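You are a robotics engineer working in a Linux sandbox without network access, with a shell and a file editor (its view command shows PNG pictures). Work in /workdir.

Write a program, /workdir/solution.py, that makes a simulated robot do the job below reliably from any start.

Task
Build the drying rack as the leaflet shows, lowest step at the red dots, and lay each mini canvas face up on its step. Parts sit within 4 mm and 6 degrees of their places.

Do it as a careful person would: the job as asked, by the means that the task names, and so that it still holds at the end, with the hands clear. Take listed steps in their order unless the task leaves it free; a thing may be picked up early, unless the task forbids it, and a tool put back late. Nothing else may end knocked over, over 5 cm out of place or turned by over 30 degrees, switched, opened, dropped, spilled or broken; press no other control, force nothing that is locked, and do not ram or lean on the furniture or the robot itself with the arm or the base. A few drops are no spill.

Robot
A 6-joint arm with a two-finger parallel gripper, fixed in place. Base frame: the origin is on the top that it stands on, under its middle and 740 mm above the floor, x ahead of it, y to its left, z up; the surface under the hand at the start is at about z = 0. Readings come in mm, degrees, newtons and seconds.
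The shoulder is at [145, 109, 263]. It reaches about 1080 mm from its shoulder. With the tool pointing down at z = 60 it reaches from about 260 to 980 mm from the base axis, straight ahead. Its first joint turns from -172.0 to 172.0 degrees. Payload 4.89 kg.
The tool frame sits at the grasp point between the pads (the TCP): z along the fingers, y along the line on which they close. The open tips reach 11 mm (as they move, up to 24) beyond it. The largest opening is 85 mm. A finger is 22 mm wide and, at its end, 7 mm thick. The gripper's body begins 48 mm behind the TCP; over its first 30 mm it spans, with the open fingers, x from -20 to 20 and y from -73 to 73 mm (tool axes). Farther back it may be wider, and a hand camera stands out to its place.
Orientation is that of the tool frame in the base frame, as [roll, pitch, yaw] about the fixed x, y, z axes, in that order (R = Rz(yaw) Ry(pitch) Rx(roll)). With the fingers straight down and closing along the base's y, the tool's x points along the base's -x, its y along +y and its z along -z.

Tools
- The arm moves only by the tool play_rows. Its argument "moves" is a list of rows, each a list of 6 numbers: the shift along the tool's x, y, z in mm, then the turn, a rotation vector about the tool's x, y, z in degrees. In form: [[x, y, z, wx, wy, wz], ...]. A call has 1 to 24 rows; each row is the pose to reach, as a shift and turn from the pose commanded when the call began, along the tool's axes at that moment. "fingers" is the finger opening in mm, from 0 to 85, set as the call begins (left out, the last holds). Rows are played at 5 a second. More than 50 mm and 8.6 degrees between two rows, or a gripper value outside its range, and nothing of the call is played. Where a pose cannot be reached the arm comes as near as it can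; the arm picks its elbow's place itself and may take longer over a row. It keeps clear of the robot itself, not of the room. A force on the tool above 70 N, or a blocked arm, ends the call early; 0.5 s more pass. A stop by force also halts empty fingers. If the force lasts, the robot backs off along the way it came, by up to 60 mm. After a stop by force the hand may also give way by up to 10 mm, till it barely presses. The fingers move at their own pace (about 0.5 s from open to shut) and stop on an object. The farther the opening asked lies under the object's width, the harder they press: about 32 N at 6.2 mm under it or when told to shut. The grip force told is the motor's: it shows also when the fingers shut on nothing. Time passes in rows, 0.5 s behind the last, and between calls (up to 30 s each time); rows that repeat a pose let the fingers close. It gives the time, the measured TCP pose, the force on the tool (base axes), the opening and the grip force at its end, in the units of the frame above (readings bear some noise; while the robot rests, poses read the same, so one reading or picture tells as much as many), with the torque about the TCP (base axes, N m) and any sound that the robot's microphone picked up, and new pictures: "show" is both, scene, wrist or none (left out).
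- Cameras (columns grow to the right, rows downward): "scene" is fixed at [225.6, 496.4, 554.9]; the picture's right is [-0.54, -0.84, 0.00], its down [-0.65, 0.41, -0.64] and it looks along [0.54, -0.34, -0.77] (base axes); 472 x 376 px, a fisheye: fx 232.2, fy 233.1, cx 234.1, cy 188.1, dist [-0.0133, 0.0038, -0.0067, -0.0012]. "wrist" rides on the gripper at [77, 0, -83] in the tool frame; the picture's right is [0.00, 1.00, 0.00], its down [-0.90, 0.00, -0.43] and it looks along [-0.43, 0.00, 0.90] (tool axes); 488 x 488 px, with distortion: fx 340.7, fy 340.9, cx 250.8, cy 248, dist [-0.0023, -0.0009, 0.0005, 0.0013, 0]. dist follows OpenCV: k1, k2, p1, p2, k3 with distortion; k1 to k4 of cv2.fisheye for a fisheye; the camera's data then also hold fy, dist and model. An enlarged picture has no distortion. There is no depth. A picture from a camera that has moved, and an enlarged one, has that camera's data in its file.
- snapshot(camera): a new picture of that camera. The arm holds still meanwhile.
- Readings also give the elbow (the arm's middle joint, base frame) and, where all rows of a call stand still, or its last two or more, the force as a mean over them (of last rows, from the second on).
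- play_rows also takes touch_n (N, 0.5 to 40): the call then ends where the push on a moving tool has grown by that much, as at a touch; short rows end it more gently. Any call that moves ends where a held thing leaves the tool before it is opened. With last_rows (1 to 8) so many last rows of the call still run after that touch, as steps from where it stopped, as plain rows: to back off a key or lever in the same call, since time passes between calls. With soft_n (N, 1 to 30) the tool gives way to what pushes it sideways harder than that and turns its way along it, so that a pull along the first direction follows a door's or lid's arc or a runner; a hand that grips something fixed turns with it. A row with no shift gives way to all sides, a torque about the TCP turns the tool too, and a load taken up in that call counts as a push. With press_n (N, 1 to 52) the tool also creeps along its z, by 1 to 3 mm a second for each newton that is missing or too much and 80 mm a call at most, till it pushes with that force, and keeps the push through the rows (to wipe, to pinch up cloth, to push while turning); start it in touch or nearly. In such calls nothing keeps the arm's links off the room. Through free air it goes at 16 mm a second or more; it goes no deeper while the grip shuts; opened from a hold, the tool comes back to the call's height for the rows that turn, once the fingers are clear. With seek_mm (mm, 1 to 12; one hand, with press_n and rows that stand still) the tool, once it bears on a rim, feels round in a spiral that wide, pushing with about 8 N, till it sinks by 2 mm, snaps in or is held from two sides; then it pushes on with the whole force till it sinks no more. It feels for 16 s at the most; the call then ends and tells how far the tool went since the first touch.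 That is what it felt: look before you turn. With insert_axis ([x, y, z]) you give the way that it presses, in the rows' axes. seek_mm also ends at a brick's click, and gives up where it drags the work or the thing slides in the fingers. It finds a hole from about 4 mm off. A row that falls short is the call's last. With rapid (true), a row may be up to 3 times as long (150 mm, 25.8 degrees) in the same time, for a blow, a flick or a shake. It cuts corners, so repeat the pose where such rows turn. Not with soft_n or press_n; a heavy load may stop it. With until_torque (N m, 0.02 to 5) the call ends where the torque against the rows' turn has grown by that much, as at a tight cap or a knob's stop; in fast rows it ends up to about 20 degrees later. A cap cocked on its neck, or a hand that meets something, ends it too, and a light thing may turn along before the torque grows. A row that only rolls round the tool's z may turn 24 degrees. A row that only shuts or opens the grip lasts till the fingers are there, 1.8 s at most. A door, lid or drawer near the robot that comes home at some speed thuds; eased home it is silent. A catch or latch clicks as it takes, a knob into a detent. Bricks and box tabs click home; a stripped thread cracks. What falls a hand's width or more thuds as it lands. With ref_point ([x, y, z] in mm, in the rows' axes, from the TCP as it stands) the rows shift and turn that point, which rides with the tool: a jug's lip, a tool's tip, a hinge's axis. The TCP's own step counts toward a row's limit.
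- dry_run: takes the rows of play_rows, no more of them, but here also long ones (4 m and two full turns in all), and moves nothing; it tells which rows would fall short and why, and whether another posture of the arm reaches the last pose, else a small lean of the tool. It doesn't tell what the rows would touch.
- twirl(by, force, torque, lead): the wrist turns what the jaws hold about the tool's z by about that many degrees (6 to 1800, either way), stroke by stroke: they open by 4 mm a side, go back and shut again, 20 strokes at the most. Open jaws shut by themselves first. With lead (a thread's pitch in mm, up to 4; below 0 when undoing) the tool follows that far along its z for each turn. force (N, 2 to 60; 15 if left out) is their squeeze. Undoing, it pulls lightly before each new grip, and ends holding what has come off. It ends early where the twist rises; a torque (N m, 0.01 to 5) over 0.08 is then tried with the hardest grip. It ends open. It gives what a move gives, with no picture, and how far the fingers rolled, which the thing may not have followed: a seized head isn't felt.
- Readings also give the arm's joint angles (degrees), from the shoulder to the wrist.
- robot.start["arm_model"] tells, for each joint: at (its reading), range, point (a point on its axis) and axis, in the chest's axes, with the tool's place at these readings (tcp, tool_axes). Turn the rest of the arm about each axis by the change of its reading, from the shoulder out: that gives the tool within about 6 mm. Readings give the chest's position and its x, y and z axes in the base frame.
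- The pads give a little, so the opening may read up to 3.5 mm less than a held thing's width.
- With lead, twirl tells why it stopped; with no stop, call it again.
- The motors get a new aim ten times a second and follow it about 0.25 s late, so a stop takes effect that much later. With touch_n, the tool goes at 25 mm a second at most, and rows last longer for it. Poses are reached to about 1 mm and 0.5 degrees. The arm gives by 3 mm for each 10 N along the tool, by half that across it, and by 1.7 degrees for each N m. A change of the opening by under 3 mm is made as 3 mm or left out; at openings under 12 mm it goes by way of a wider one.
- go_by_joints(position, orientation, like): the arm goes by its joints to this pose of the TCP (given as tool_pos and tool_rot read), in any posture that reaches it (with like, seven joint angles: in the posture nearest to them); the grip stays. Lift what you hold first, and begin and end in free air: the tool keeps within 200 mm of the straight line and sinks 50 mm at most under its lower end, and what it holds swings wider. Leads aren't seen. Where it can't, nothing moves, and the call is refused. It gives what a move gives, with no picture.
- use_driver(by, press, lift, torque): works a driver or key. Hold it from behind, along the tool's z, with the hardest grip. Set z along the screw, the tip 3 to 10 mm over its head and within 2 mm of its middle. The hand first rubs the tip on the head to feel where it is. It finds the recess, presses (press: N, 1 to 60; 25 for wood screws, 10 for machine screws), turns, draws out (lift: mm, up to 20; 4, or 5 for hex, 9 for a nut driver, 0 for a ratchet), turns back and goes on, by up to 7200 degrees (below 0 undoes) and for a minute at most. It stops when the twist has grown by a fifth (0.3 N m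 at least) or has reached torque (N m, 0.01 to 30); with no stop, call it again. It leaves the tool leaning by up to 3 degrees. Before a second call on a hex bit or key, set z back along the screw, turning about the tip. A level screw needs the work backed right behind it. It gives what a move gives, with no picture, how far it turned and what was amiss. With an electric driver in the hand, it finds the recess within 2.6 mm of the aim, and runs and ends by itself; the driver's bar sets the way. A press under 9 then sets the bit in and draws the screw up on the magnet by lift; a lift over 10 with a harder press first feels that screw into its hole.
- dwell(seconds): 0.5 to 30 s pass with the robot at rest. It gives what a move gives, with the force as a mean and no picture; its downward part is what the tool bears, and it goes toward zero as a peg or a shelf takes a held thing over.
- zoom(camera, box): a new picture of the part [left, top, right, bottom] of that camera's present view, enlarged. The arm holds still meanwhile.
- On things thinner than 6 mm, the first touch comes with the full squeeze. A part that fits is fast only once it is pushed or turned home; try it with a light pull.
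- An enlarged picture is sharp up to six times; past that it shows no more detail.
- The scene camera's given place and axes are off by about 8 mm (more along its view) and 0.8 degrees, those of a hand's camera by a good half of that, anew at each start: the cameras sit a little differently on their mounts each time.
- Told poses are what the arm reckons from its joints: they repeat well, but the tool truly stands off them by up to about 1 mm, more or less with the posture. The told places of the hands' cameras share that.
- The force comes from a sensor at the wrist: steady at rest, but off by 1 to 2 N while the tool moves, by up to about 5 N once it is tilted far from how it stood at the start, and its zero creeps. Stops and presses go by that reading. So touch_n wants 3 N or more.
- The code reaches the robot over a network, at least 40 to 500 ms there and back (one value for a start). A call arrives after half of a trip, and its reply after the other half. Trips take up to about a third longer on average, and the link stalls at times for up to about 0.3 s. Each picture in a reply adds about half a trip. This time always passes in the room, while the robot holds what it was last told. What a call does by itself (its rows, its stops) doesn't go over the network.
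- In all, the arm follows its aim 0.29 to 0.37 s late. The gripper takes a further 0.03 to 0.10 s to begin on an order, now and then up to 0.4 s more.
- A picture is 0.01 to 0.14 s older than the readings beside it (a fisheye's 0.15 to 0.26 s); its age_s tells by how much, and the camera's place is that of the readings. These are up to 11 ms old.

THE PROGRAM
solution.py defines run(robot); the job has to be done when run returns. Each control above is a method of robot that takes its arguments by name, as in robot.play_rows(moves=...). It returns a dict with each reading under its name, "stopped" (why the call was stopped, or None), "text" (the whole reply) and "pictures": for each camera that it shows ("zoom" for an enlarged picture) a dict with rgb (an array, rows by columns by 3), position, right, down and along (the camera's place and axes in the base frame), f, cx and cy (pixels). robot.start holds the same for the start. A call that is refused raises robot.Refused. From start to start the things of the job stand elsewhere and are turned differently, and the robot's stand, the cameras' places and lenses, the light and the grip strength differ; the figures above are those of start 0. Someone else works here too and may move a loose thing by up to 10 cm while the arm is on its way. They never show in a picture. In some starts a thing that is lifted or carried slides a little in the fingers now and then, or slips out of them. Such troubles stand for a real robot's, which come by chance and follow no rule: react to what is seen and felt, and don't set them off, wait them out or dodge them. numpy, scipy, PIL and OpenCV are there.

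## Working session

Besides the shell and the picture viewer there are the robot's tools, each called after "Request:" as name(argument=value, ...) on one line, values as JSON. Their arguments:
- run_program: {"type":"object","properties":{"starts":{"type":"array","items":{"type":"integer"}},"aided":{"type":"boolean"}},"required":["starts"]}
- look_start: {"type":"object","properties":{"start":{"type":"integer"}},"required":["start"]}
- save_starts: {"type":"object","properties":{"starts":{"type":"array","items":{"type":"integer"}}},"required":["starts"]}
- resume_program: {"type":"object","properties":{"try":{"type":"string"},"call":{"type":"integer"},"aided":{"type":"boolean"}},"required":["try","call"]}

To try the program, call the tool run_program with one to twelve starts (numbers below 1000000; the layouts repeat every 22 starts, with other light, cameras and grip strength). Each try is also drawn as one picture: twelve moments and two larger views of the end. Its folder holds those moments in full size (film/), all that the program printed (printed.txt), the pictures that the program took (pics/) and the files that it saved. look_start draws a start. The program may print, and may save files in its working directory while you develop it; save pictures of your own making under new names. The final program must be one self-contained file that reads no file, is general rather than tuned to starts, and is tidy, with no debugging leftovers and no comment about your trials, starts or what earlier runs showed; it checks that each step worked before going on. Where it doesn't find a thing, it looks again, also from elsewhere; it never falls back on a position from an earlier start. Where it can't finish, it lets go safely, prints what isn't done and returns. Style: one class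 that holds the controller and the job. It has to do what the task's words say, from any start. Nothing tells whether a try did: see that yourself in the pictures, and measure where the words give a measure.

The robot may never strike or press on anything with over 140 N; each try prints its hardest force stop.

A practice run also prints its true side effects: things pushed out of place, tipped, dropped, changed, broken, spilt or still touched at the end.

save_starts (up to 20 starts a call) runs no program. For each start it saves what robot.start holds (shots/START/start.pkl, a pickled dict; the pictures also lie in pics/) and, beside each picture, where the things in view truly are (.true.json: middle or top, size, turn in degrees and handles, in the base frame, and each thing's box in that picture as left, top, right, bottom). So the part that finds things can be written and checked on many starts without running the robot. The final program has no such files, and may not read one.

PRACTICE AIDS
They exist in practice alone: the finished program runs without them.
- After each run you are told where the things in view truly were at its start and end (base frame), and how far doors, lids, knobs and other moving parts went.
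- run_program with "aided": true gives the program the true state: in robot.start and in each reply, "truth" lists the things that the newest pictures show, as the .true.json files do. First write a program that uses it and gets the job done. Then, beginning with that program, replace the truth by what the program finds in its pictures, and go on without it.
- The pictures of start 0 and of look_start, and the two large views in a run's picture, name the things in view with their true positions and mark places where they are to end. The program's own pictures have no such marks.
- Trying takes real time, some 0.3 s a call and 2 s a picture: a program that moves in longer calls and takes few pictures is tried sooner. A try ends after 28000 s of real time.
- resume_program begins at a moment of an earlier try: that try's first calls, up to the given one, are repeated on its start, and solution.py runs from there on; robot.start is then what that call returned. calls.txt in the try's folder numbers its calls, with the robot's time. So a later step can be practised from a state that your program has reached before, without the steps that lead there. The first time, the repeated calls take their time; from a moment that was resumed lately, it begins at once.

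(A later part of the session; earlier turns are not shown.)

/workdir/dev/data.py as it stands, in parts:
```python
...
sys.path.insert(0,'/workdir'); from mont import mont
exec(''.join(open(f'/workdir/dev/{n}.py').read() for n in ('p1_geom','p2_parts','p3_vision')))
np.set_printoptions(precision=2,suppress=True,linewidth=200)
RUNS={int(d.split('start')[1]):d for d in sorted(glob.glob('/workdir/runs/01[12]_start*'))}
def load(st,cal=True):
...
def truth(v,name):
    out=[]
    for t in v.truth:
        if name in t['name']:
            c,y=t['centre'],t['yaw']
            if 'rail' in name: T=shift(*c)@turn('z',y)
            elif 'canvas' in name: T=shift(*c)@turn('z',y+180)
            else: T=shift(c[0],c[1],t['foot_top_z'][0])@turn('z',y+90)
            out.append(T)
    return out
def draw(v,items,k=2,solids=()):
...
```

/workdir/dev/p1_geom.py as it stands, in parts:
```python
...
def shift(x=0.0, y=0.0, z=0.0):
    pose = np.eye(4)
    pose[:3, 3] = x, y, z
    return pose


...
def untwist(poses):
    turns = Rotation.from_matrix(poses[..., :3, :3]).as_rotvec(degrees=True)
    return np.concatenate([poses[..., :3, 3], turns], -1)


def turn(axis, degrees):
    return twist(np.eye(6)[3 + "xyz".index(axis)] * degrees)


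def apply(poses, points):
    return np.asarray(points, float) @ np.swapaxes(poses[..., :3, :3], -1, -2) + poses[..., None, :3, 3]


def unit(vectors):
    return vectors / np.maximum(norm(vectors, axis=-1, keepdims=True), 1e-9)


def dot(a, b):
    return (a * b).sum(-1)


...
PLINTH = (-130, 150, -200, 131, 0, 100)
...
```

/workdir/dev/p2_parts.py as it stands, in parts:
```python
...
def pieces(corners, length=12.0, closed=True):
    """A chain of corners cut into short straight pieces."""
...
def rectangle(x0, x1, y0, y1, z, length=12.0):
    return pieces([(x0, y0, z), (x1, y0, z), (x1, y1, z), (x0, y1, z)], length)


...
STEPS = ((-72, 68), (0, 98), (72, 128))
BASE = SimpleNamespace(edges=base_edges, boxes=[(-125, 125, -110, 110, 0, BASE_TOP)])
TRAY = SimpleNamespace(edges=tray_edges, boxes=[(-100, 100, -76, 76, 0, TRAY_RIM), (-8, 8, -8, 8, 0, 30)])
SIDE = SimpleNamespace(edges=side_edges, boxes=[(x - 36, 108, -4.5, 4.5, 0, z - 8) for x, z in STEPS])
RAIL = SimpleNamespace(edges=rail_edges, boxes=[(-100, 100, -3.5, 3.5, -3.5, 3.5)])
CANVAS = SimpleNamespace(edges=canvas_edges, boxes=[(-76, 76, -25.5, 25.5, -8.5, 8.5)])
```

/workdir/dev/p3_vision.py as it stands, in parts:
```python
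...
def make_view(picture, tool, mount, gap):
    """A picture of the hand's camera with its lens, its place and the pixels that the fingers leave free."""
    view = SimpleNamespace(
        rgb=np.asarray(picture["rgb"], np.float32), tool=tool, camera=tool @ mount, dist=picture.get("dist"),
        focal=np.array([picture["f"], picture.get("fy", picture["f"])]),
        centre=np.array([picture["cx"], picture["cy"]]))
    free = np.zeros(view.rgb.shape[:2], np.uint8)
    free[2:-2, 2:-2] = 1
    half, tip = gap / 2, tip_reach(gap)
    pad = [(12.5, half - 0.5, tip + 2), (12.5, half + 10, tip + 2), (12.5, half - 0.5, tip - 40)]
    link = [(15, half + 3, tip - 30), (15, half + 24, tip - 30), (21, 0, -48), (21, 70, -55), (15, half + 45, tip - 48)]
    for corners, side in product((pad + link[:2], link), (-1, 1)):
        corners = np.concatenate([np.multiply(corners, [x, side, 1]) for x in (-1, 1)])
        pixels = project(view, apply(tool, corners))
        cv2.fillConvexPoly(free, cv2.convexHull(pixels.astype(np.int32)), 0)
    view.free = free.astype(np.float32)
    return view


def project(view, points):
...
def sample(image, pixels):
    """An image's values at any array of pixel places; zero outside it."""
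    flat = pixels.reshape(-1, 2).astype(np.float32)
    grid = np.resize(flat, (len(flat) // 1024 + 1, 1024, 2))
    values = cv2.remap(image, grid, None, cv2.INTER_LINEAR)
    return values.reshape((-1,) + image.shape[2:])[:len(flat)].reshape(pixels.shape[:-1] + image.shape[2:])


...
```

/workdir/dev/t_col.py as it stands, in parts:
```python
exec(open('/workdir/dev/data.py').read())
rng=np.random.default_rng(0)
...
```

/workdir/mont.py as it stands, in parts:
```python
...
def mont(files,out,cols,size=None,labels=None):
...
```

View /workdir/pics/m.png

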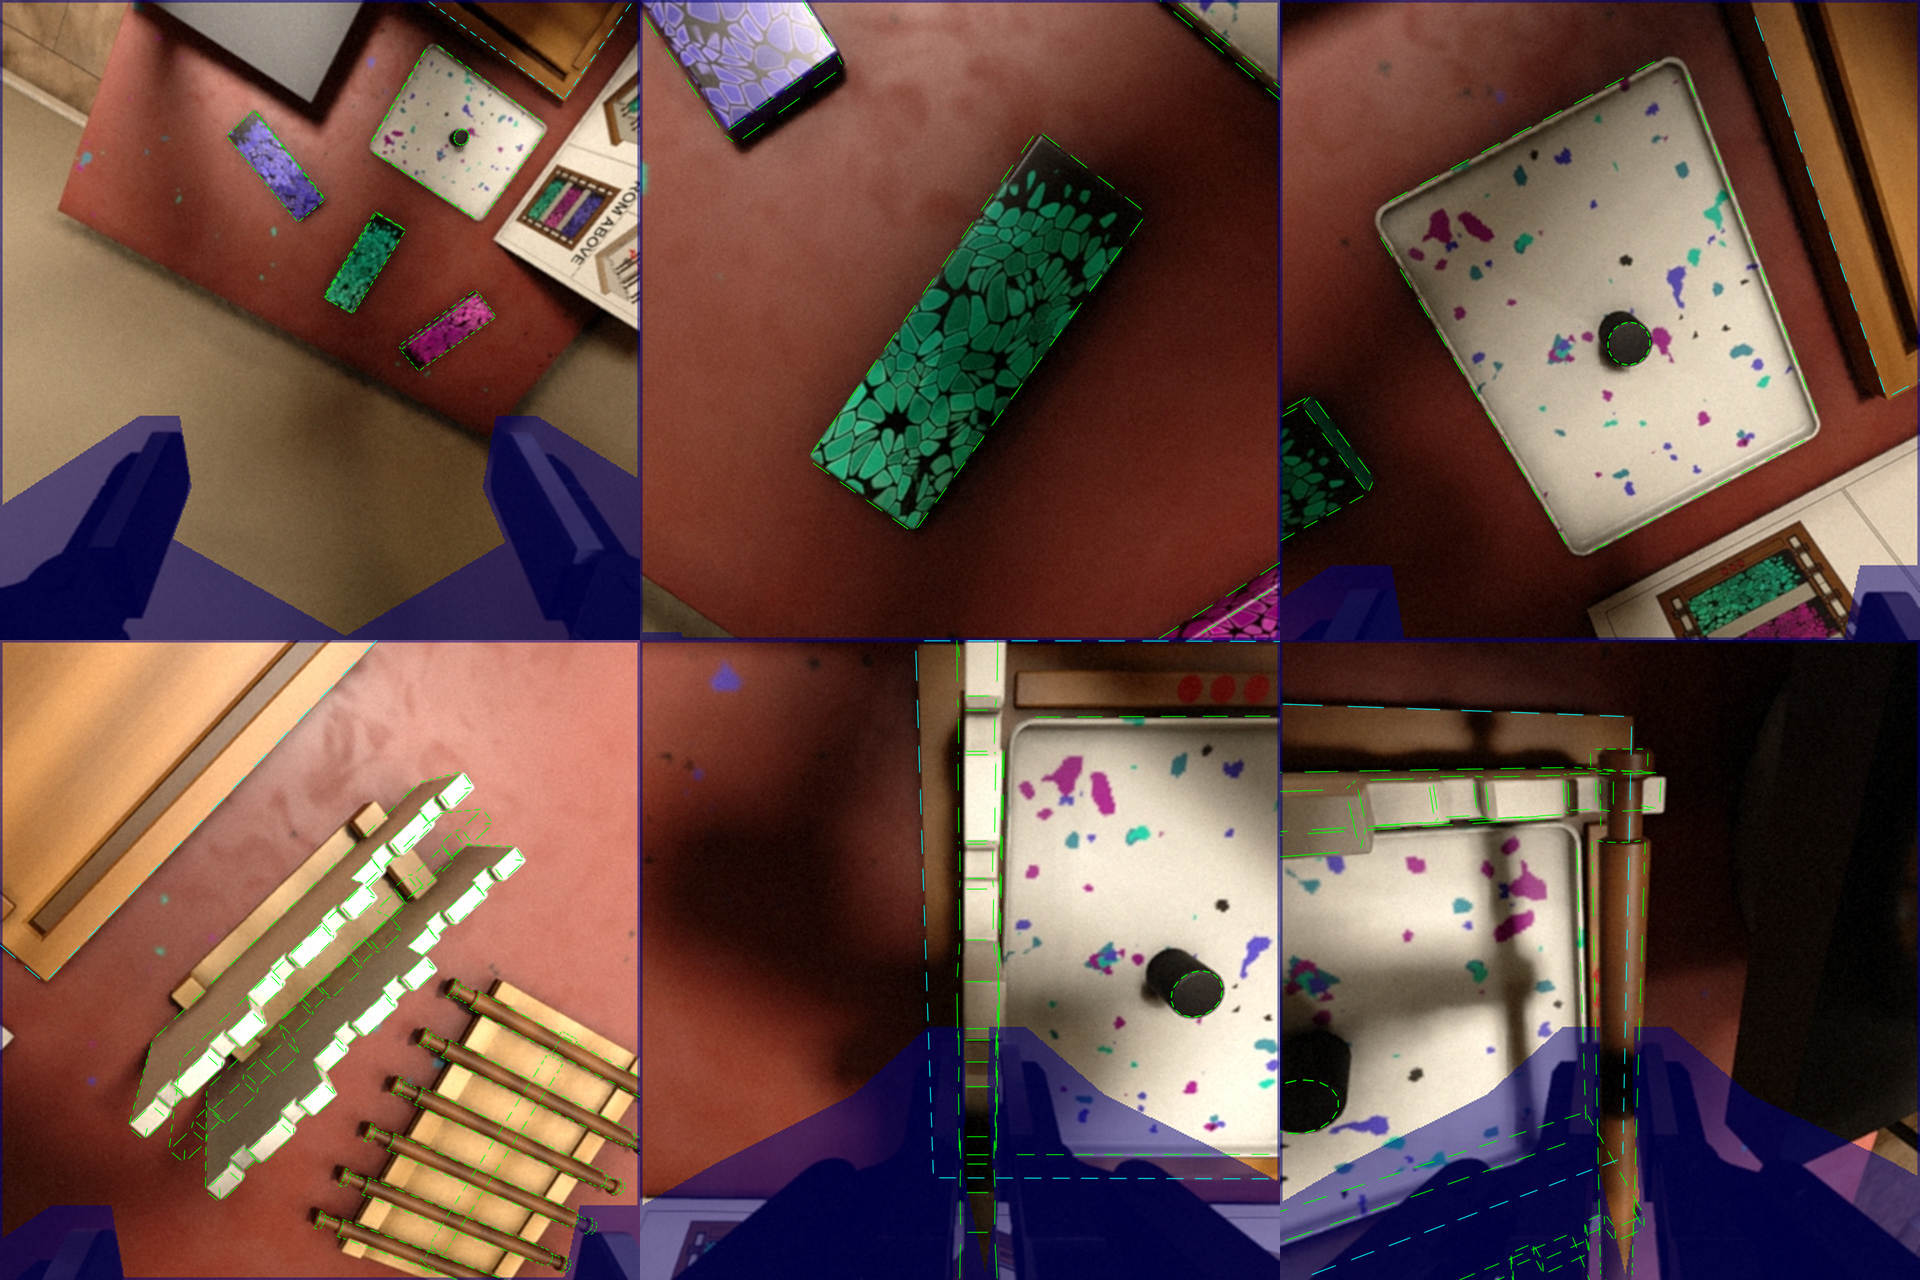

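```bash
cd /workdir && python3 - <<'E'
s=open('dev/p3_vision.py').read()
a=s.index("    pad = [(12.5");b=s.index("        corners = np.concatenate([np.mul")
s=s[:a]+'''    pad = [(12, half - 0.3, tip + 1.5), (12, half + 8.5, tip + 1.5), (12, half - 0.3, tip - 42), (14, half + 16, tip - 32)]
    links = [(16, half + 3, tip - 36), (16, half + 22, tip - 33), (20, 6, -72), (18, half + 40, tip - 50), (20, 75, -70)]
    for corners, side in product((pad, links), (-1, 1)):
'''+s[b:]
open('dev/p3_vision.py','w').write(s)
s=open('dev/data.py').read()
s=s.replace("if name in t['name']:","if name in t['name'] and not any(w in t['name'] for w in('stand','cradle')):")
open('dev/data.py','w').write(s)
E
cat > dev/t_ov.py <<'E'
exec(open('/workdir/dev/data.py').read())
for st in RUNS:
    V,m,r,r0=load(st);o=[]
    for i,v in enumerate(V[:20]):
        for T in truth(v,'mini canvas'):
            uv=project(v,apply(T,[(x,0,8.5) for x in range(-60,40,5)]));c=sample(v.rgb,uv)+6
            if sample(v.free,uv).min()>.9 and np.mean((np.log(c[:,0]/c[:,1])>.3)&(c[:,1]>c[:,2]))>.6: o.append((i,v.tag,T[:3,3].tolist()))
    print(st,o[:2],len(o))
V,m,r,r0=load(13)
mont([draw(V[i],[],1) for i in (0,20,22,23,27,42)],'pics/m.png',6,320)
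E
python3 dev/t_ov.py
```

```text
10 [] 0
11 [] 0
12 [] 0
13 [] 0
14 [] 0
15 [] 0
16 [] 0
18 [] 0
19 [] 0
7 [] 0
8 [] 0
9 [] 0
```

View /workdir/pics/m.png

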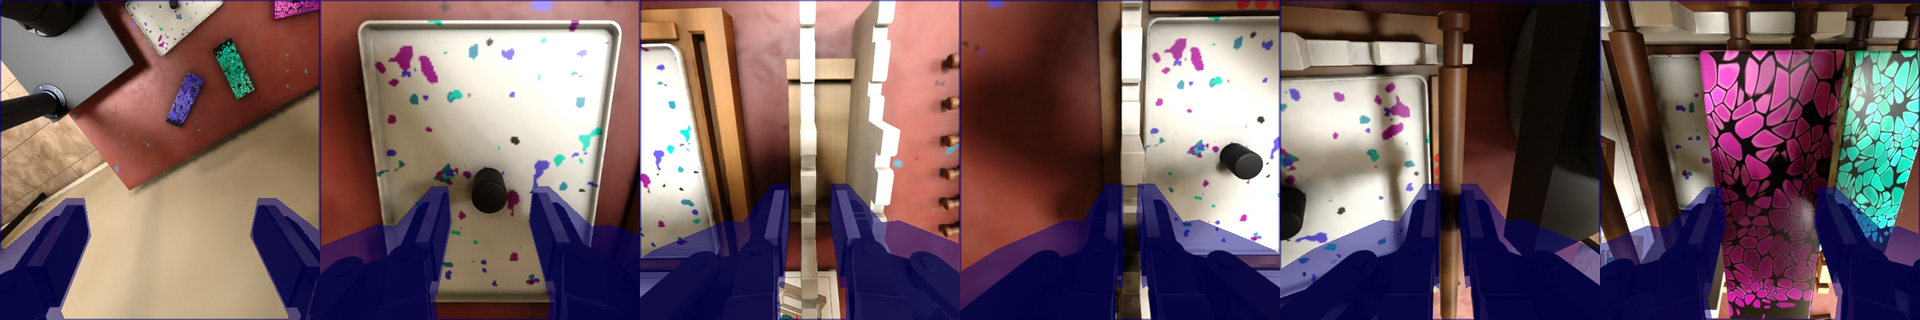

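```bash
cd /workdir && cat > dev/t_ov.py <<'E'
exec(open('/workdir/dev/data.py').read())
ims=[]
for st in RUNS:
    V,m,r,r0=load(st);o=[]
    for i,v in enumerate(V[:20]):
        for T in truth(v,'mini canvas'):
            uv=project(v,apply(T,[(x,y,8.5) for x in range(-60,40,5) for y in(-18,0,18)]));c=sample(v.rgb,uv)+6
            if sample(v.free,uv).min()>.9 and np.mean((np.log(c[:,0]/c[:,1])>.3)&(c[:,1]>c[:,2]))>.25:
                o.append((i,v.tag,T[:3,3].tolist()))
                if len(o)==1: ims.append(draw(v,[(CANVAS,T,(0,255,0))],1))
    print(st,o[:1],len(o),[(t['size'],t['yaw']) for t in V[0].truth if 'mini canvas' in t['name']])
mont(ims[:4] or [V[0].rgb.astype(np.uint8)],'pics/m.png',4,400)
E
python3 dev/t_ov.py
```

```text
10 [] 0 [([152.0, 51.0, 17.0], -39.0), ([152.0, 51.0, 17.0], 30.0), ([152.0, 51.0, 17.0], 65.0)]
11 [] 0 [([152.0, 51.0, 17.0], -38.0), ([152.0, 51.0, 17.0], -37.0), ([152.0, 51.0, 17.0], -14.0)]
12 [] 0 [([152.0, 51.0, 17.0], -93.0), ([152.0, 51.0, 17.0], 42.0), ([152.0, 51.0, 17.0], -153.0)]
13 [] 0 [([152.0, 51.0, 17.0], -91.0), ([152.0, 51.0, 17.0], 158.0), ([152.0, 51.0, 17.0], 33.0)]
14 [] 0 [([152.0, 51.0, 17.0], -101.0), ([152.0, 51.0, 17.0], 110.0), ([152.0, 51.0, 17.0], -131.0)]
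15 [] 0 [([152.0, 51.0, 17.0], -42.0), ([152.0, 51.0, 17.0], -82.0), ([152.0, 51.0, 17.0], 173.0)]
16 [] 0 [([152.0, 51.0, 17.0], -90.0), ([152.0, 51.0, 17.0], 70.0), ([152.0, 51.0, 17.0], -21.0)]
18 [] 0 [([152.0, 51.0, 17.0], 84.0), ([152.0, 51.0, 17.0], 159.0), ([152.0, 51.0, 17.0], 12.0)]
19 [] 0 [([152.0, 51.0, 17.0], -39.0), ([152.0, 51.0, 17.0], 35.0), ([152.0, 51.0, 17.0], -90.0)]
7 [] 0 [([152.0, 51.0, 17.0], -98.0), ([152.0, 51.0, 17.0], 93.0), ([152.0, 51.0, 17.0], 101.0)]
8 [] 0 [([152.0, 51.0, 17.0], 31.0), ([152.0, 51.0, 17.0], -159.0)]
9 [] 0 [([152.0, 51.0, 17.0], -54.0), ([152.0, 51.0, 17.0], -163.0), ([152.0, 51.0, 17.0], -27.0)]
```

```bash
cd /workdir && cat > dev/p4_search.py <<'E'


# ---------------------------------------------------------------- finding things by their colours

CELL = 3.0
CORNER = np.array([-480.0, -1080.0])
CELLS = np.stack(np.meshgrid(np.arange(530), np.arange(720), indexing="ij"), -1)


def ramp(values, none, full):
    return np.clip((values - none) / (full - none), 0, 1)


def chroma(rgb):
    logs = np.log(cv2.GaussianBlur(rgb, (0, 0), 0.7) + 6)
    return logs[..., 0] - logs[..., 1], logs[..., 1] - logs[..., 2]


def colour_cast(views):
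    """How much yellower than usual the red table top looks."""
    red, yellow = np.concatenate([np.reshape(chroma(view.rgb), (2, -1)) for view in views], 1)
    table = (red > 0.4) & (yellow > -0.1) & (yellow < 0.6 * red)
    return np.median(yellow[table]) - 0.19 if table.any() else 0.0


def colours(view, cast):
    """For each colour that matters, how surely each pixel has it."""
    red, yellow = chroma(view.rgb)
    red, yellow = red - 0.06, yellow - 0.09 - cast
    hue, strength, light = np.degrees(np.arctan2(yellow, red)), np.hypot(red, yellow), view.rgb.mean(-1)

    def hues(low, high, least):
        return ramp(hue, low - 4, low + 4) * ramp(hue, high + 4, high - 4) * ramp(strength, 0.75 * least, 1.25 * least)

    wood, grey = hues(25, 80, 0.16), ramp(strength, 0.24, 0.14)
    maps = dict(table=hues(-12, 23, 0.2), wood=wood, walnut=wood * ramp(light, 175, 115),
                white=grey * ramp(light, 60, 120), bright=grey * ramp(light, 130, 210),
                black=ramp(light, 85, 45) * ramp(strength, 0.5, 0.3), red=hues(-10, 12, 0.85),
                green=ramp(red, -0.3, -0.6), magenta=hues(-58, -20, 0.4), violet=hues(-115, -60, 0.25))
    return {name: values.astype(np.float32) for name, values in maps.items()}


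def uncovered(view, solids):
    """The pixels that show neither the fingers nor one of the solids."""
    mask = view.free.copy()
    for pose, box in solids:
        corners = project(view, apply(pose, list(product(box[0:2], box[2:4], box[4:6]))))
        if corners.min() > -5e3:
            cv2.fillConvexPoly(mask, cv2.convexHull(corners.astype(np.int32)), 0)
    return mask


def top_map(views, masks, colour, height):
    """A colour's share on a level plane, cell by cell, as all the views see it."""
    total, weight = np.zeros((2,) + CELLS.shape[:2], np.float32)
    for view, mask in zip(views, masks):
        points = np.c_[view.camera[:2, 3] + 100 * np.array(list(product((-1, 1), (-1, 1)))), [height] * 4]
        points[:, :2] += view.camera[:2, 2] * (height - view.camera[2, 3]) / view.camera[2, 2]
        to_pixels = cv2.getPerspectiveTransform(
            ((points[:, :2] - CORNER) / CELL)[:, ::-1].astype(np.float32), project(view, points).astype(np.float32))
        layers = cv2.warpPerspective(np.dstack([view.colours[colour] * mask, mask]), to_pixels, total.shape[::-1],
                                     flags=cv2.INTER_LINEAR | cv2.WARP_INVERSE_MAP)
        offsets = CELLS * CELL + CORNER - view.camera[:2, 3]
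        nearness = (offsets @ view.camera[:2, 2] + (height - view.camera[2, 3]) * view.camera[2, 2] > 0) / (
            1 + (norm(offsets, axis=-1) / 300) ** 4)
        total += layers[..., 0] * nearness
        weight += layers[..., 1] * nearness
    return total / np.maximum(weight, 1e-3)


def table_outline(views):
    """The convex outline of the red table top."""
    table = top_map(views, [view.free for view in views], "table", 0) > 0.6
    table = cv2.morphologyEx(table.astype(np.uint8), cv2.MORPH_OPEN, np.ones((7, 7), np.uint8))
    _, labels, sizes, _ = cv2.connectedComponentsWithStats(table)
    places = CELLS[(table > 0) & (sizes[labels, cv2.CC_STAT_AREA] > 600)] * CELL + CORNER
    hull = cv2.convexHull(np.vstack([places, [(0, 0), (1, 0), (0, 1)]]).astype(np.float32))
    return cv2.approxPolyDP(hull, 8, True)[:, 0].astype(float)


def inside(outline, points):
    """How far points lie within a convex outline that runs anticlockwise."""
    inward = unit(np.roll(outline, -1, 0) - outline)[:, ::-1] * [-1, 1]
    return (points[..., :2] @ inward.T - dot(outline, inward)).min(-1)


def search(views, marks, height, outline, solids=(), count=1, stride=1):
    """The best level poses, with their scores, for a thing told by marks: each a weight, a colour and points.
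    The first mark must hold near the thing's origin."""
    masks = [uncovered(view, solids) for view in views]
    maps = {key: top_map(views, masks, *key) for key in {(colour, height + points[0, 2]) for _, colour, points in marks}}
    likely = cv2.blur(maps[marks[0][1], height + marks[0][2][0, 2]], (3, 3))[::stride, ::stride] > 0.25
    cells = CELLS[::stride, ::stride][likely]
    cells = cells[inside(outline, cells * CELL + CORNER) > 0]
    angles = np.arange(-180, 180, 3.0)
    scores = np.zeros((len(cells), len(angles)), np.float32)
    starts = cells @ [CELLS.shape[1], 1]
    for weight, colour, points in marks:
        values = maps[colour, height + points[0, 2]].ravel()
        for k, angle in enumerate(angles):
            offsets = np.rint(apply(turn("z", angle), points)[:, :2] / CELL).astype(int) @ [CELLS.shape[1], 1]
            scores[:, k] += weight * values.take(starts[:, None] + offsets, mode="clip").mean(1)
    found = []
    while len(found) < count and scores.size and scores.max() > 0:
        cell, k = np.unravel_index(scores.argmax(), scores.shape)
        found.append((shift(*(cells[cell] * CELL + CORNER), height) @ turn("z", angles[k]), float(scores[cell, k])))
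        local = apply(inv(found[-1][0]), np.c_[cells * CELL + CORNER, np.zeros(len(cells))])
        scores[np.all(abs(local[:, :2]) < abs(np.vstack([mark[2] for mark in marks])[:, :2]).max(0) + 8, axis=1)] = 0
    return found
E
cat >> dev/p2_parts.py <<'E'


def patch(xs, ys, z):
    return np.array(list(product(xs, ys, [z])), float)


def border(x, y, z):
    return np.mean(rectangle(-x, x, -y, y, z, 20), 1)


def spaced(end, count):
    return np.linspace(-end, end, count)


BASE.marks = [(0.6, "wood", patch(spaced(90, 5), spaced(70, 4), 29)), (0.4, "wood", border(119, 104, 29)),
              (-0.6, "wood", border(137, 122, 29)), (0.2, "walnut", patch(spaced(90, 6), (-88, 88), 29)),
              (-0.2, "walnut", patch(spaced(90, 6), (-72, 72), 29)), (0.3, "red", patch([-109], (-12, 0, 12), 35))]
TRAY.marks = [(0.4, "white", patch(spaced(75, 6), spaced(50, 4), 5)), (0.3, "white", border(95, 71, 5)),
              (-0.6, "white", border(107, 83, 5)), (0.3, "black", patch(spaced(4, 2), spaced(4, 2), 20))]
SIDE.marks = [(weight, "bright", patch(x + np.array([-31, -26, -6, 0, 6, 26, 31]), ys, z))
              for x, z in (STEPS[1], STEPS[0], STEPS[2]) for weight, ys in ((1 / 3, [0]), (-0.25, (-11, 11)))]
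SIDE.marks += [(-0.1, "bright", patch((1.6 * x, 1.66 * x), [0], z)) for x, z in STEPS[::2]]
RAIL.marks = [(0.6, "walnut", patch(spaced(76, 12), (-2, 2), 0)), (-0.6, "walnut", patch(spaced(76, 12), (-12, 12), 0)),
              (0.4, "wood", patch((-96, -88, -78, 78, 88, 96), [0], 0)),
              (-0.4, "wood", np.vstack([patch((-107, 107), spaced(3, 3), 0), patch((-90, 90), (-12, 12), 0)]))]
LEAFLET_SLOPE = 0.5
LEAFLET = SimpleNamespace(
    boxes=[(LEAFLET_SLOPE * z - 45, 140, -212, 212, 0, z + 67) for z in (0, 66, 132, 198)],
    marks=[(weight, "white", patch([LEAFLET_SLOPE * z - 45], ys, z)) for z in (90, 10, 170, 255)
           for weight, ys in ((0.25, spaced(203, 12)), (-0.15, (-226, -218, 218, 226)))]
    + [(-0.3, "white", patch([-54], spaced(190, 12), 0))])


def canvas_marks(colour):
    return [(1.0, colour, patch(np.linspace(-70, 45, 9), spaced(19, 3), 8.5)), (-0.8, colour, border(81, 32, 8.5)),
            (0.15, "black", patch((68, 72), spaced(19, 3), 8.5))]
E
sed -i "s/'p2_parts','p3_vision')/'p2_parts','p3_vision','p4_search')/" dev/data.py
cat > dev/t_cls.py <<'E'
exec(open('/workdir/dev/data.py').read())
ims=[]
for st in (16,8,19,18):
    V,m,r,r0=load(st); S=V[:6]; cast=colour_cast(S)
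    for v in S: v.colours=colours(v,cast)
    t=time.time();o=table_outline(S);M=[v.free for v in S]
    g=lambda c,z:top_map(S,M,c,z)[...,None]
    im=g('table',0)*[110,0,0]+g('wood',14)*[90,90,0]+g('walnut',14)*[165,40,0]+g('white',14)*[90,90,90]+g('bright',106)*[160,160,160]+g('green',17)*[0,255,0]+g('magenta',17)*[255,0,255]+g('violet',17)*[0,0,255]+g('red',35)*[0,255,255]
    im=im.clip(0,255).astype(np.uint8).copy();cv2.polylines(im,[((o-CORNER)/CELL)[:,::-1].astype(np.int32)],True,(0,255,255));ims.append(im)
    print(st,round(cast,2),round(time.time()-t,1),np.round(apply(inv(r),np.c_[o,0*o[:,0]])[:,:2]).astype(int).tolist(),inside(o,r[:3,3]))
mont(ims,'pics/m.png',2,900)
E
python3 dev/t_cls.py
```

```text
16 0.07 1.1 [[383, 592], [-430, 594], [-423, -594], [387, -596]] 384.8184020929766
8 0.07 1.0 [[367, -600], [384, -583], [393, -407], [386, 582], [371, 597], [-390, 598], [-403, 585], [-430, -100], [-429, -582], [-412, -599]] 390.2700413269793
19 -0.05 1.0 [[376, -596], [391, -577], [386, 584], [373, 597], [-388, 600], [-403, 568], [-429, -204], [-430, -582], [-415, -597]] 388.72288618089345
18 -0.01 1.0 [[387, -599], [385, 595], [-425, 600], [-426, -588], [-414, -597]] 386.0771163803562
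```

View /workdir/pics/m.png

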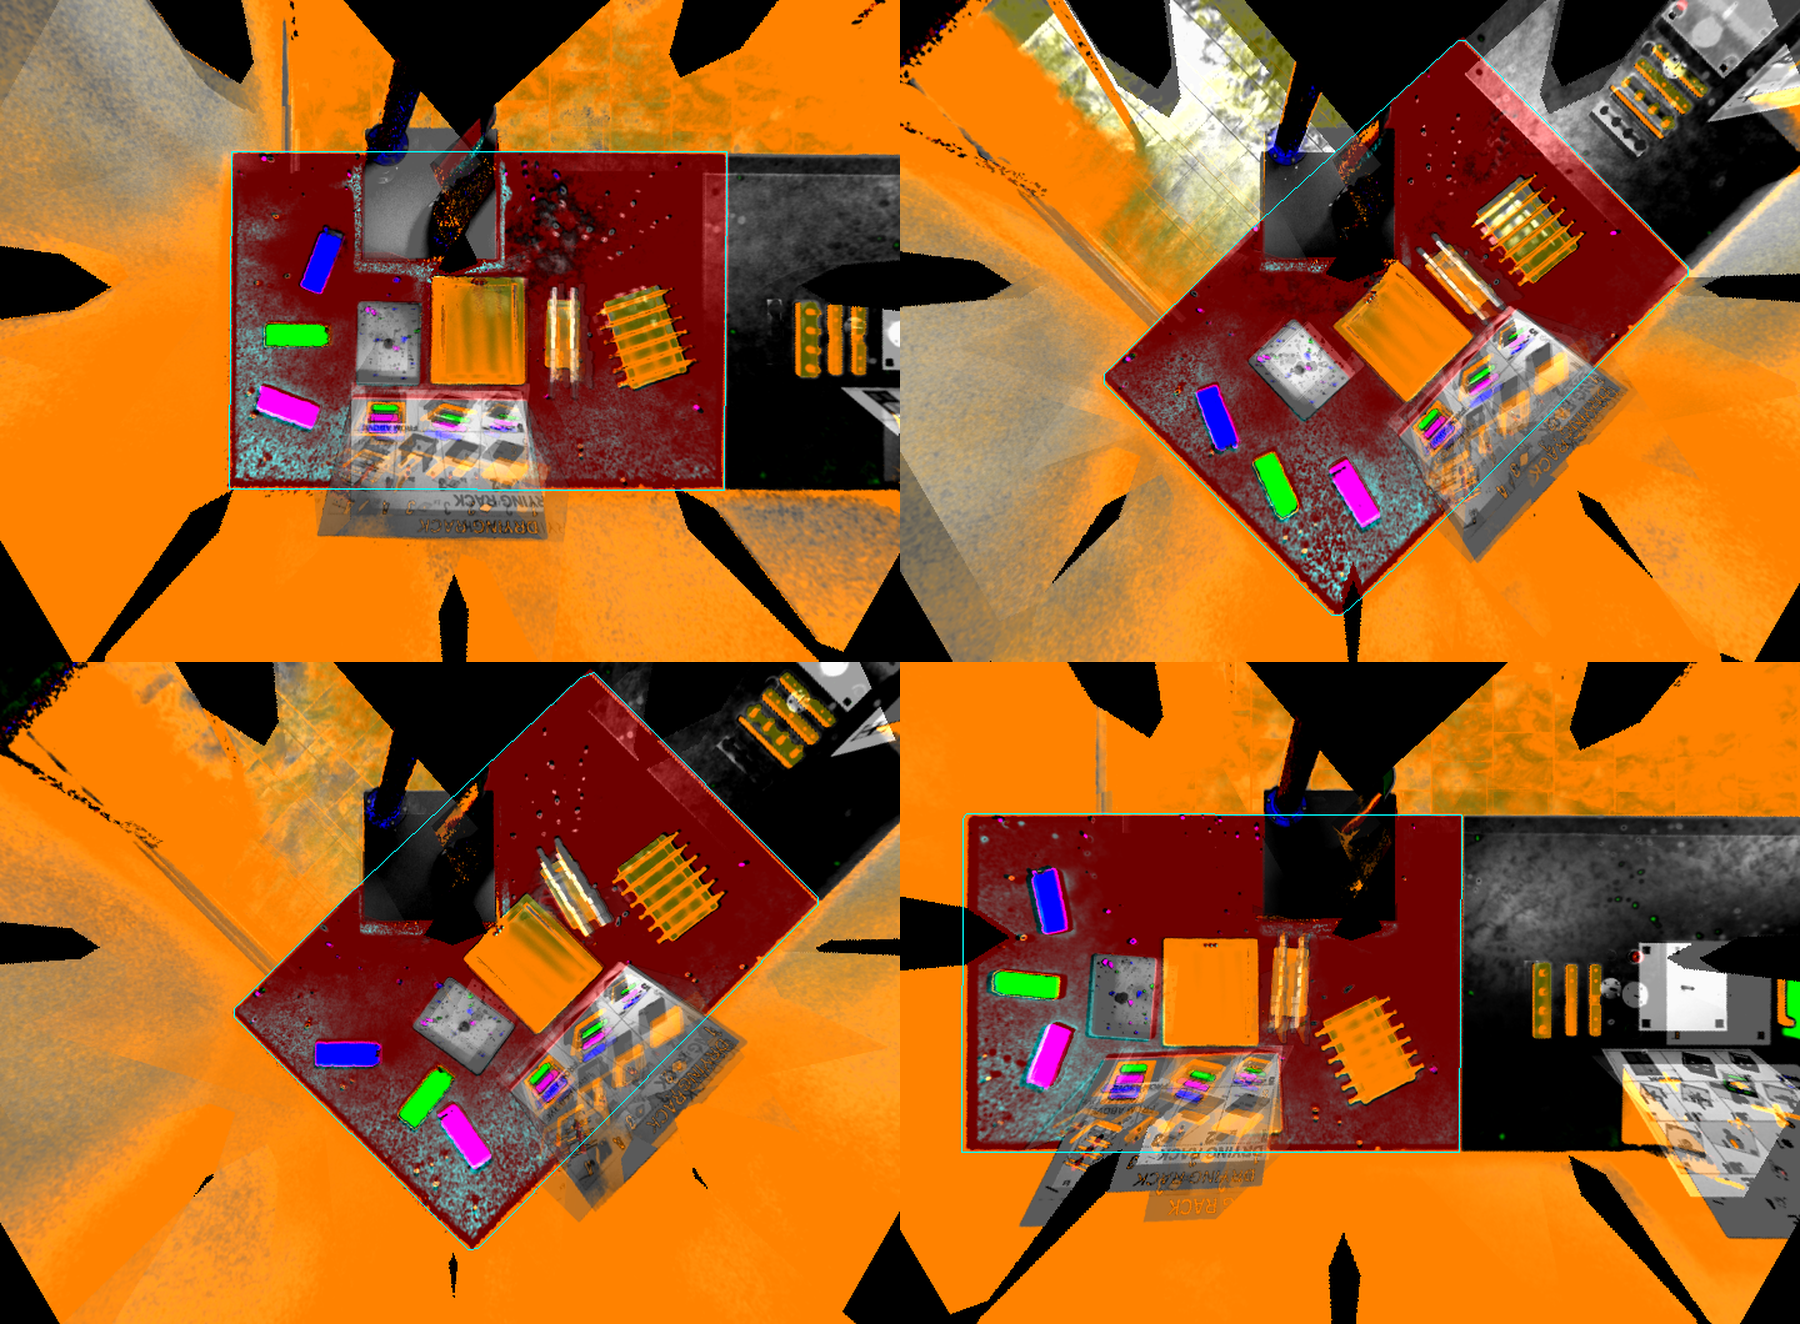

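```bash
cd /workdir && python3 - <<'E'
s=open('dev/p4_search.py').read()
a=s.index("    wood, grey = hues");b=s.index("    return {name: values")
s=s[:a]+'''    contrast = np.log((light + 10) / (cv2.GaussianBlur(light, (0, 0), view.focal[0] / 40) + 10))
    wood, white = hues(25, 80, 0.16), ramp(strength, 0.24, 0.14) * ramp(light, 50, 100)
    maps = dict(red=hues(-12, 23, 0.2), wood=wood, walnut=wood * ramp(contrast, 0.1, -0.2),
                white=white, bright=white * ramp(contrast, 0, 0.3), black=ramp(contrast, -0.1, -0.6),
                green=ramp(red, -0.3, -0.6), magenta=hues(-58, -20, 0.4), violet=hues(-115, -60, 0.25))
'''+s[b:]
s=s.replace('"table", 0)','"red", 0)')
open('dev/p4_search.py','w').write(s)
E
cat > dev/t_leaf.py <<'E'
exec(open('/workdir/dev/data.py').read())
for st,c,y in ((7,(568,-259),0),(12,(551,-25),0),(18,(562,-380),2),(19,(463,357),47)):
    V,m,r,r0=load(st); G=shift(*c)@turn('z',y)@shift(-96); out=[]
    for d in (90,110,130,150,170,190):
        sh=SimpleNamespace(edges=lambda e:pieces([(0,-210,0),(0,210,0),(d,210,263),(d,-210,263)],20),boxes=[])
        T,q=fit(V[:6],sh,G,(12,12,2,0,3,2));out.append((round(q,2),d,untwist(inv(G)@T)))
    print(st,max(out,key=lambda o:o[0]))
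V,m,r,r0=load(18)
mont([v.rgb.astype(np.uint8) for v in (V[2],V[3])],'pics/m.png',2,600)
E
python3 dev/t_leaf.py
```

```text
7 (np.float64(0.81), 150, array([-0.66, -0.26,  2.43, -0.  , -0.01, -0.21]))
12 (np.float64(0.78), 150, array([-0.52, -1.44,  2.59, -0.  , -0.04, -0.17]))
18 (np.float64(0.81), 150, array([-0.28, -0.87,  2.91, -0.  ,  0.11, -0.02]))
19 (np.float64(0.81), 150, array([-0.78,  0.73,  3.56, -0.  , -0.13, -0.05]))
```

View /workdir/pics/m.png

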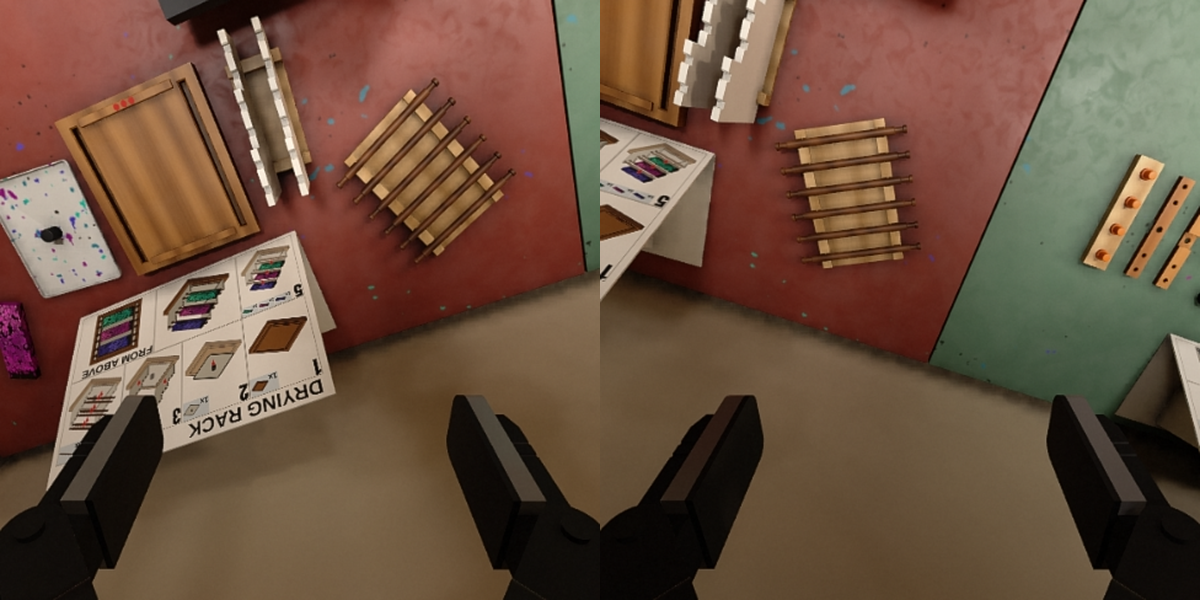

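```bash
cd /workdir && python3 - <<'E'
s=open('dev/p2_parts.py').read()
a=s.index("LEAFLET_SLOPE = ");b=s.index("def canvas_marks")
s=s[:a]+'''LEAFLET_SHEET = shift(-51) @ turn("y", 29.6)
LEAFLET = SimpleNamespace(
    edges=lambda _eye: pieces(list((0, y, z) for y, z in ((-210, 0), (210, 0), (210, 305), (-210, 305))), 20),
    boxes=[(0, 4, -211, 211, 0, 307)],
    marks=[(weight, "white", patch([0.568 * z - 51], ys, z)) for z in (90, 10, 170, 255)
           for weight, ys in ((0.25, spaced(203, 12)), (-0.15, (-226, -218, 218, 226)))]
    + [(-0.3, "white", patch([-60], spaced(190, 12), 0))])


'''+s[b:]
open('dev/p2_parts.py','w').write(s)
E
cat > dev/t_search.py <<'E'
exec(open('/workdir/dev/data.py').read())
sol=lambda sh,T:[(T,b) for b in sh.boxes]
def err(T,Ts,sym=False):
    e=min((untwist(inv(X@turn('z',f))@T) for X in Ts for f in((0,180) if sym else (0,))),key=lambda e:norm(e[:2])+abs(e[5]))
    return '%d/%d/%d'%(abs(e[0]),abs(e[1]),abs(e[5]))
for st in RUNS:
    U,m0,_,r0=load(st,False);V,m,r,r0=load(st); S=V[:6]; cast=colour_cast(S);t=time.time()
    for v,u in zip(S,U): u.colours=v.colours=colours(v,cast)
    tr=lambda n:max((truth(v,n) for v in V[:17]),key=len)
    o=table_outline(U[:6]); f=search(U[:6],BASE.marks,0,o,count=2,stride=2); L=[f'{st} base {err(f[0][0],[r])} {f[0][1]:.2f},{f[-1][1]:.2f}']
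    so=sol(BASE,r)+[(np.eye(4),PLINTH)]
    f=search(S,LEAFLET.marks,0,o,so,2,3);T,q=fit(S,LEAFLET,f[0][0]@LEAFLET_SHEET,(20,20,0,0,0,5),frame=f[0][0]);L.append(f'leaf {f[0][1]:.2f} {q:.2f} {err(f[0][0],[T@inv(LEAFLET_SHEET)])}');so+=sol(LEAFLET,T)
    f=search(S,TRAY.marks,0,o,so,2,1);L.append(f'tray {err(f[0][0],tr("tray"),1)} {f[0][1]:.2f},{f[-1][1]:.2f}');so+=sol(TRAY,f[0][0])
    f=search(S,SIDE.marks,8,o,so,3);L.append('side '+' '.join(f'{err(T,tr("side"))} {q:.2f}' for T,q in f[:2])+' ,%.2f'%f[-1][1])
    for T,q in f[:2]: so+=sol(SIDE,T)
    f=search(S,RAIL.marks,14,o,so,7);L.append('rail '+' '.join(err(T,tr("rail"),1) for T,q in f[:6])+' %.2f,%.2f'%(f[5][1],f[-1][1]))
    for n in('green','magenta','violet'):
        f=search(S,canvas_marks(n),8.5,o,so,2);L.append(f'{n[0]} {err(f[0][0],tr(n+" mini canvas"))} {f[0][1]:.2f},{f[-1][1]:.2f}')
    print(*L,round(time.time()-t),sep=' | ')
E
python3 dev/t_search.py
```

```text
10 base 4/3/0 1.39,0.97 | leaf 0.67 0.78 0/8/2 | tray 1/9/4 0.72,0.28 | side 0/0/0 1.00 0/0/0 0.99 ,0.30 | rail 2/2/0 5/2/0 2/1/0 2/1/0 3/0/0 3/0/0 0.70,0.67 | g 2/1/0 1.10,1.10 | m 9/2/177 1.06,0.48 | v 2/0/0 1.13,0.05 | 3
11 base 0/1/0 1.47,0.94 | leaf 0.62 0.73 5/0/0 | tray 0/9/5 0.72,0.34 | side 1/0/0 1.00 0/0/0 1.00 ,0.38 | rail 0/0/1 1/2/1 0/2/1 2/0/1 1/0/1 0/0/1 0.75,0.69 | g 0/2/0 1.12,1.12 | m 0/3/0 1.03,0.28 | v 1/3/2 1.11,0.03 | 3
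12 base 1/1/0 1.34,0.85 | leaf 0.75 0.73 4/0/0 | tray 8/2/1 0.73,0.34 | side 1/1/0 0.97 2/1/0 0.96 ,0.86 | rail 1/4/0 1/3/0 0/4/0 0/3/0 1/4/0 3/4/0 0.83,0.58 | g 1/1/0 1.13,1.13 | m 0/2/0 1.06,0.21 | v 1/0/0 1.12,0.13 | 3
13 base 3/1/0 1.26,0.79 | leaf 0.76 0.76 4/1/0 | tray 3/8/4 0.74,0.35 | side 1/1/0 0.92 3/1/0 0.91 ,0.86 | rail 653/65/86 2/0/1 5/0/1 17/1/1 1/0/1 17/0/1 0.62,0.62 | g 1/1/0 1.13,1.13 | m 4/1/1 1.08,0.22 | v 0/1/2 1.14,0.13 | 3
14 base 8/7/0 1.30,0.85 | leaf 0.73 0.75 2/1/3 | tray 2/10/10 0.67,0.34 | side 2/0/1 0.99 0/0/1 0.98 ,0.84 | rail 1/1/1 0/0/1 3/0/1 2/2/1 2/0/1 0/1/1 0.84,0.66 | g 2/1/1 1.13,1.13 | m 2/1/0 1.11,0.27 | v 5/0/3 1.07,0.13 | 3
15 base 0/1/0 1.45,1.02 | leaf 0.67 0.70 7/1/3 | tray 5/5/0 0.73,0.29 | side 0/0/2 1.00 0/0/2 0.99 ,0.35 | rail 0/2/1 2/2/1 0/1/1 3/0/1 4/0/1 0/0/1 0.80,0.67 | g 2/3/0 1.12,1.12 | m 2/4/1 0.98,0.26 | v 3/2/0 1.12,1.12 | 3
16 base 8/5/0 1.19,0.84 | leaf 0.79 0.70 1/1/0 | tray 7/5/4 0.72,0.28 | side 2/1/0 0.95 3/1/0 0.94 ,0.83 | rail 5/1/0 5/2/0 3/3/0 0/2/0 1041/11/68 5/1/0 0.62,0.60 | g 2/1/0 1.12,1.12 | m 0/4/1 1.07,0.22 | v 2/2/2 1.07,0.13 | 3
18 base 2/2/0 1.30,0.99 | leaf 0.50 0.75 6/23/4 | tray 1/9/4 0.78,0.35 | side 0/0/0 0.99 2/0/0 0.99 ,0.37 | rail 0/0/0 1/0/0 0/2/0 3/0/0 1/0/0 0/1/0 0.81,0.70 | g 9/1/180 1.11,1.11 | m 6/1/0 1.01,0.37 | v 1/4/0 1.14,0.07 | 3
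19 base 4/1/0 1.36,0.97 | leaf 0.73 0.72 1/1/1 | tray 2/9/4 0.69,0.37 | side 3/0/0 1.00 1/0/0 0.99 ,0.34 | rail 0/0/1 2/0/1 0/0/1 1/1/1 1/1/1 0/0/0 0.80,0.63 | g 2/0/2 1.10,1.10 | m 0/1/1 1.08,0.31 | v 1/0/0 1.14,0.04 | 3
7 base 2/1/0 1.27,0.81 | leaf 0.68 0.75 3/1/0 | tray 6/6/3 0.72,0.34 | side 1/0/0 0.98 1/0/0 0.95 ,0.63 | rail 1/2/0 1/2/0 1/2/0 1/3/0 0/2/0 1/3/0 0.86,0.59 | g 2/0/4 1.13,1.13 | m 4/2/0 1.08,0.31 | v 3/1/0 1.15,1.15 | 3
8 base 0/2/0 1.34,0.83 | leaf 0.62 0.70 7/8/2 | tray 4/0/0 0.94,0.34 | side 1/0/1 0.99 0/1/1 0.94 ,0.53 | rail 2/4/0 1/5/0 3/3/0 4/5/0 3/4/0 1/3/0 0.82,0.59 | g 6/0/0 1.12,1.12 | m 0/0/2 1.02,0.31 | v 4/1/2 1.14,1.14 | 3
9 base 4/2/0 1.43,0.93 | leaf 0.79 0.72 3/0/0 | tray 0/7/4 0.75,0.29 | side 2/0/1 1.00 1/1/1 1.00 ,0.39 | rail 0/2/0 2/0/0 0/1/0 4/0/0 4/1/0 4/0/0 0.74,0.65 | g 1/2/0 1.12,1.12 | m 6/0/0 1.09,0.23 | v 1/1/0 1.11,0.04 | 3
```

```bash
cd /workdir && python3 - <<'E'
s=open('dev/p2_parts.py').read()
a=s.index("TRAY.marks");b=s.index("SIDE.marks = ")
s=s[:a]+'''TRAY.marks = [(0.2, "black", patch(spaced(4, 2), spaced(4, 2), 20)), (0.4, "white", patch(spaced(75, 6), spaced(50, 4), 5)),
              (0.4, "white", border(95, 71, 5)), (-0.7, "white", border(107, 83, 5))]
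'''+s[b:]
open('dev/p2_parts.py','w').write(s)
E
cat >> dev/data.py <<'E'
sol=lambda sh,T:[(T,b) for b in sh.boxes]
def diff(T,Ts,sym=False): return min((untwist(inv(X@turn('z',f))@T) for X in Ts for f in((0,180) if sym else (0,))),key=lambda e:norm(e[:3])+abs(e[5]))
E
cat > dev/t_close.py <<'E'
exec(open('/workdir/dev/data.py').read())
from collections import defaultdict
R=defaultdict(list)
for st in RUNS:
    V,m,r,r0=load(st); S=V[:6]; cast=colour_cast(S)
    for v in V[:20]: v.colours=colours(v,cast)
    o=table_outline(S);so=sol(BASE,r)+[(np.eye(4),PLINTH)]
    f=search(S,LEAFLET.marks,0,o,so,1,3);T,q=fit(S,LEAFLET,f[0][0]@LEAFLET_SHEET,(25,25,0,0,0,5),frame=f[0][0]);so+=sol(LEAFLET,T)
    for tag,n,sh,marks,h,c in [('drip tray','tray',TRAY,TRAY.marks,0,2),('stepped side','side',SIDE,SIDE.marks,8,4),('wooden rail','rail',RAIL,RAIL.marks,14,9)]+[(k,k+' mini canvas',CANVAS,canvas_marks(k),8.5,2) for k in('green','magenta','violet')]:
        W=[v for v in V if v.tag==tag+' top']
        if not W: continue
        tr=truth(W[0],n)
        for T,s in search(W,marks,h,o,so,c):
            P,q=fit(W,sh,T,(12,8,0,0,0,4),so);e=diff(P,tr,n in('tray','rail'))
            if 'canvas' in n and abs(e[5])>170: print(st,n,'reversed');e=diff(P,tr,True)
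            R[n[-6:],bool(norm(e[:2])<4 and abs(e[5])<3)].append([s,q,*e[[0,1,5]],st])
for k in sorted(R):
    a=np.array(R[k]);print(k,len(a),'score',a[:,0].min().round(2),a[:,0].max().round(2),'q',np.percentile(a[:,1],[0,50,100]),*(('mean',a[:,2:5].mean(0),'sd',a[:,2:5].std(0),'max',abs(a[:,2:5]).max(0)) if k[1] else ('\n',a[np.argsort(-a[:,1])[:3]].round(2).tolist())))
E
python3 dev/t_close.py
```

```text
10 green mini canvas reversed
('canvas', False) 3 score 0.05 0.12 q [0.09 0.12 0.18] 
 [[0.05, 0.18, 157.42, -16.65, -14.96, 8.0], [0.09, 0.12, -73.7, 94.22, 0.57, 9.0], [0.12, 0.09, 19.39, -107.22, -162.53, 18.0]]
('canvas', True) 30 score 1.0 1.14 q [0.51 0.67 0.82] mean [ 0.29 -0.12 -0.05] sd [0.81 0.28 0.35] max [2.35 0.81 0.71]
('rail', False) 22 score 0.08 0.34 q [0.15 0.23 0.57] 
 [[0.3, 0.57, 159.55, -13.63, -78.29, 15.0], [0.33, 0.33, -139.58, 10.41, -73.77, 14.0], [0.08, 0.31, 201.07, 7.08, 78.7, 9.0]]
('rail', True) 72 score 0.68 0.93 q [0.46 0.59 0.68] mean [-0.01 -0.02  0.01] sd [0.5  0.6  0.41] max [1.08 1.67 1.8 ]
('side', False) 19 score 0.13 0.35 q [0.14 0.18 0.27] 
 [[0.26, 0.27, 31.49, 97.34, -94.41, 8.0], [0.28, 0.25, -79.18, 141.68, -118.87, 12.0], [0.27, 0.25, 4.63, 97.84, -88.38, 8.0]]
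('side', True) 24 score 0.65 1.0 q [0.5  0.58 0.67] mean [-0.17  0.01 -0.08] sd [0.4  0.34 0.34] max [0.94 0.66 0.67]
('tray', False) 12 score 0.18 0.31 q [0.17 0.21 0.3 ] 
 [[0.31, 0.3, -130.14, 11.44, -8.7, 14.0], [0.26, 0.29, -136.38, 0.56, -0.22, 12.0], [0.25, 0.27, -25.06, 127.4, 70.23, 15.0]]
('tray', True) 12 score 0.75 0.94 q [0.6  0.65 0.72] mean [-0.02 -0.06 -0.19] sd [0.56 0.49 0.36] max [0.95 0.96 0.8 ]
```

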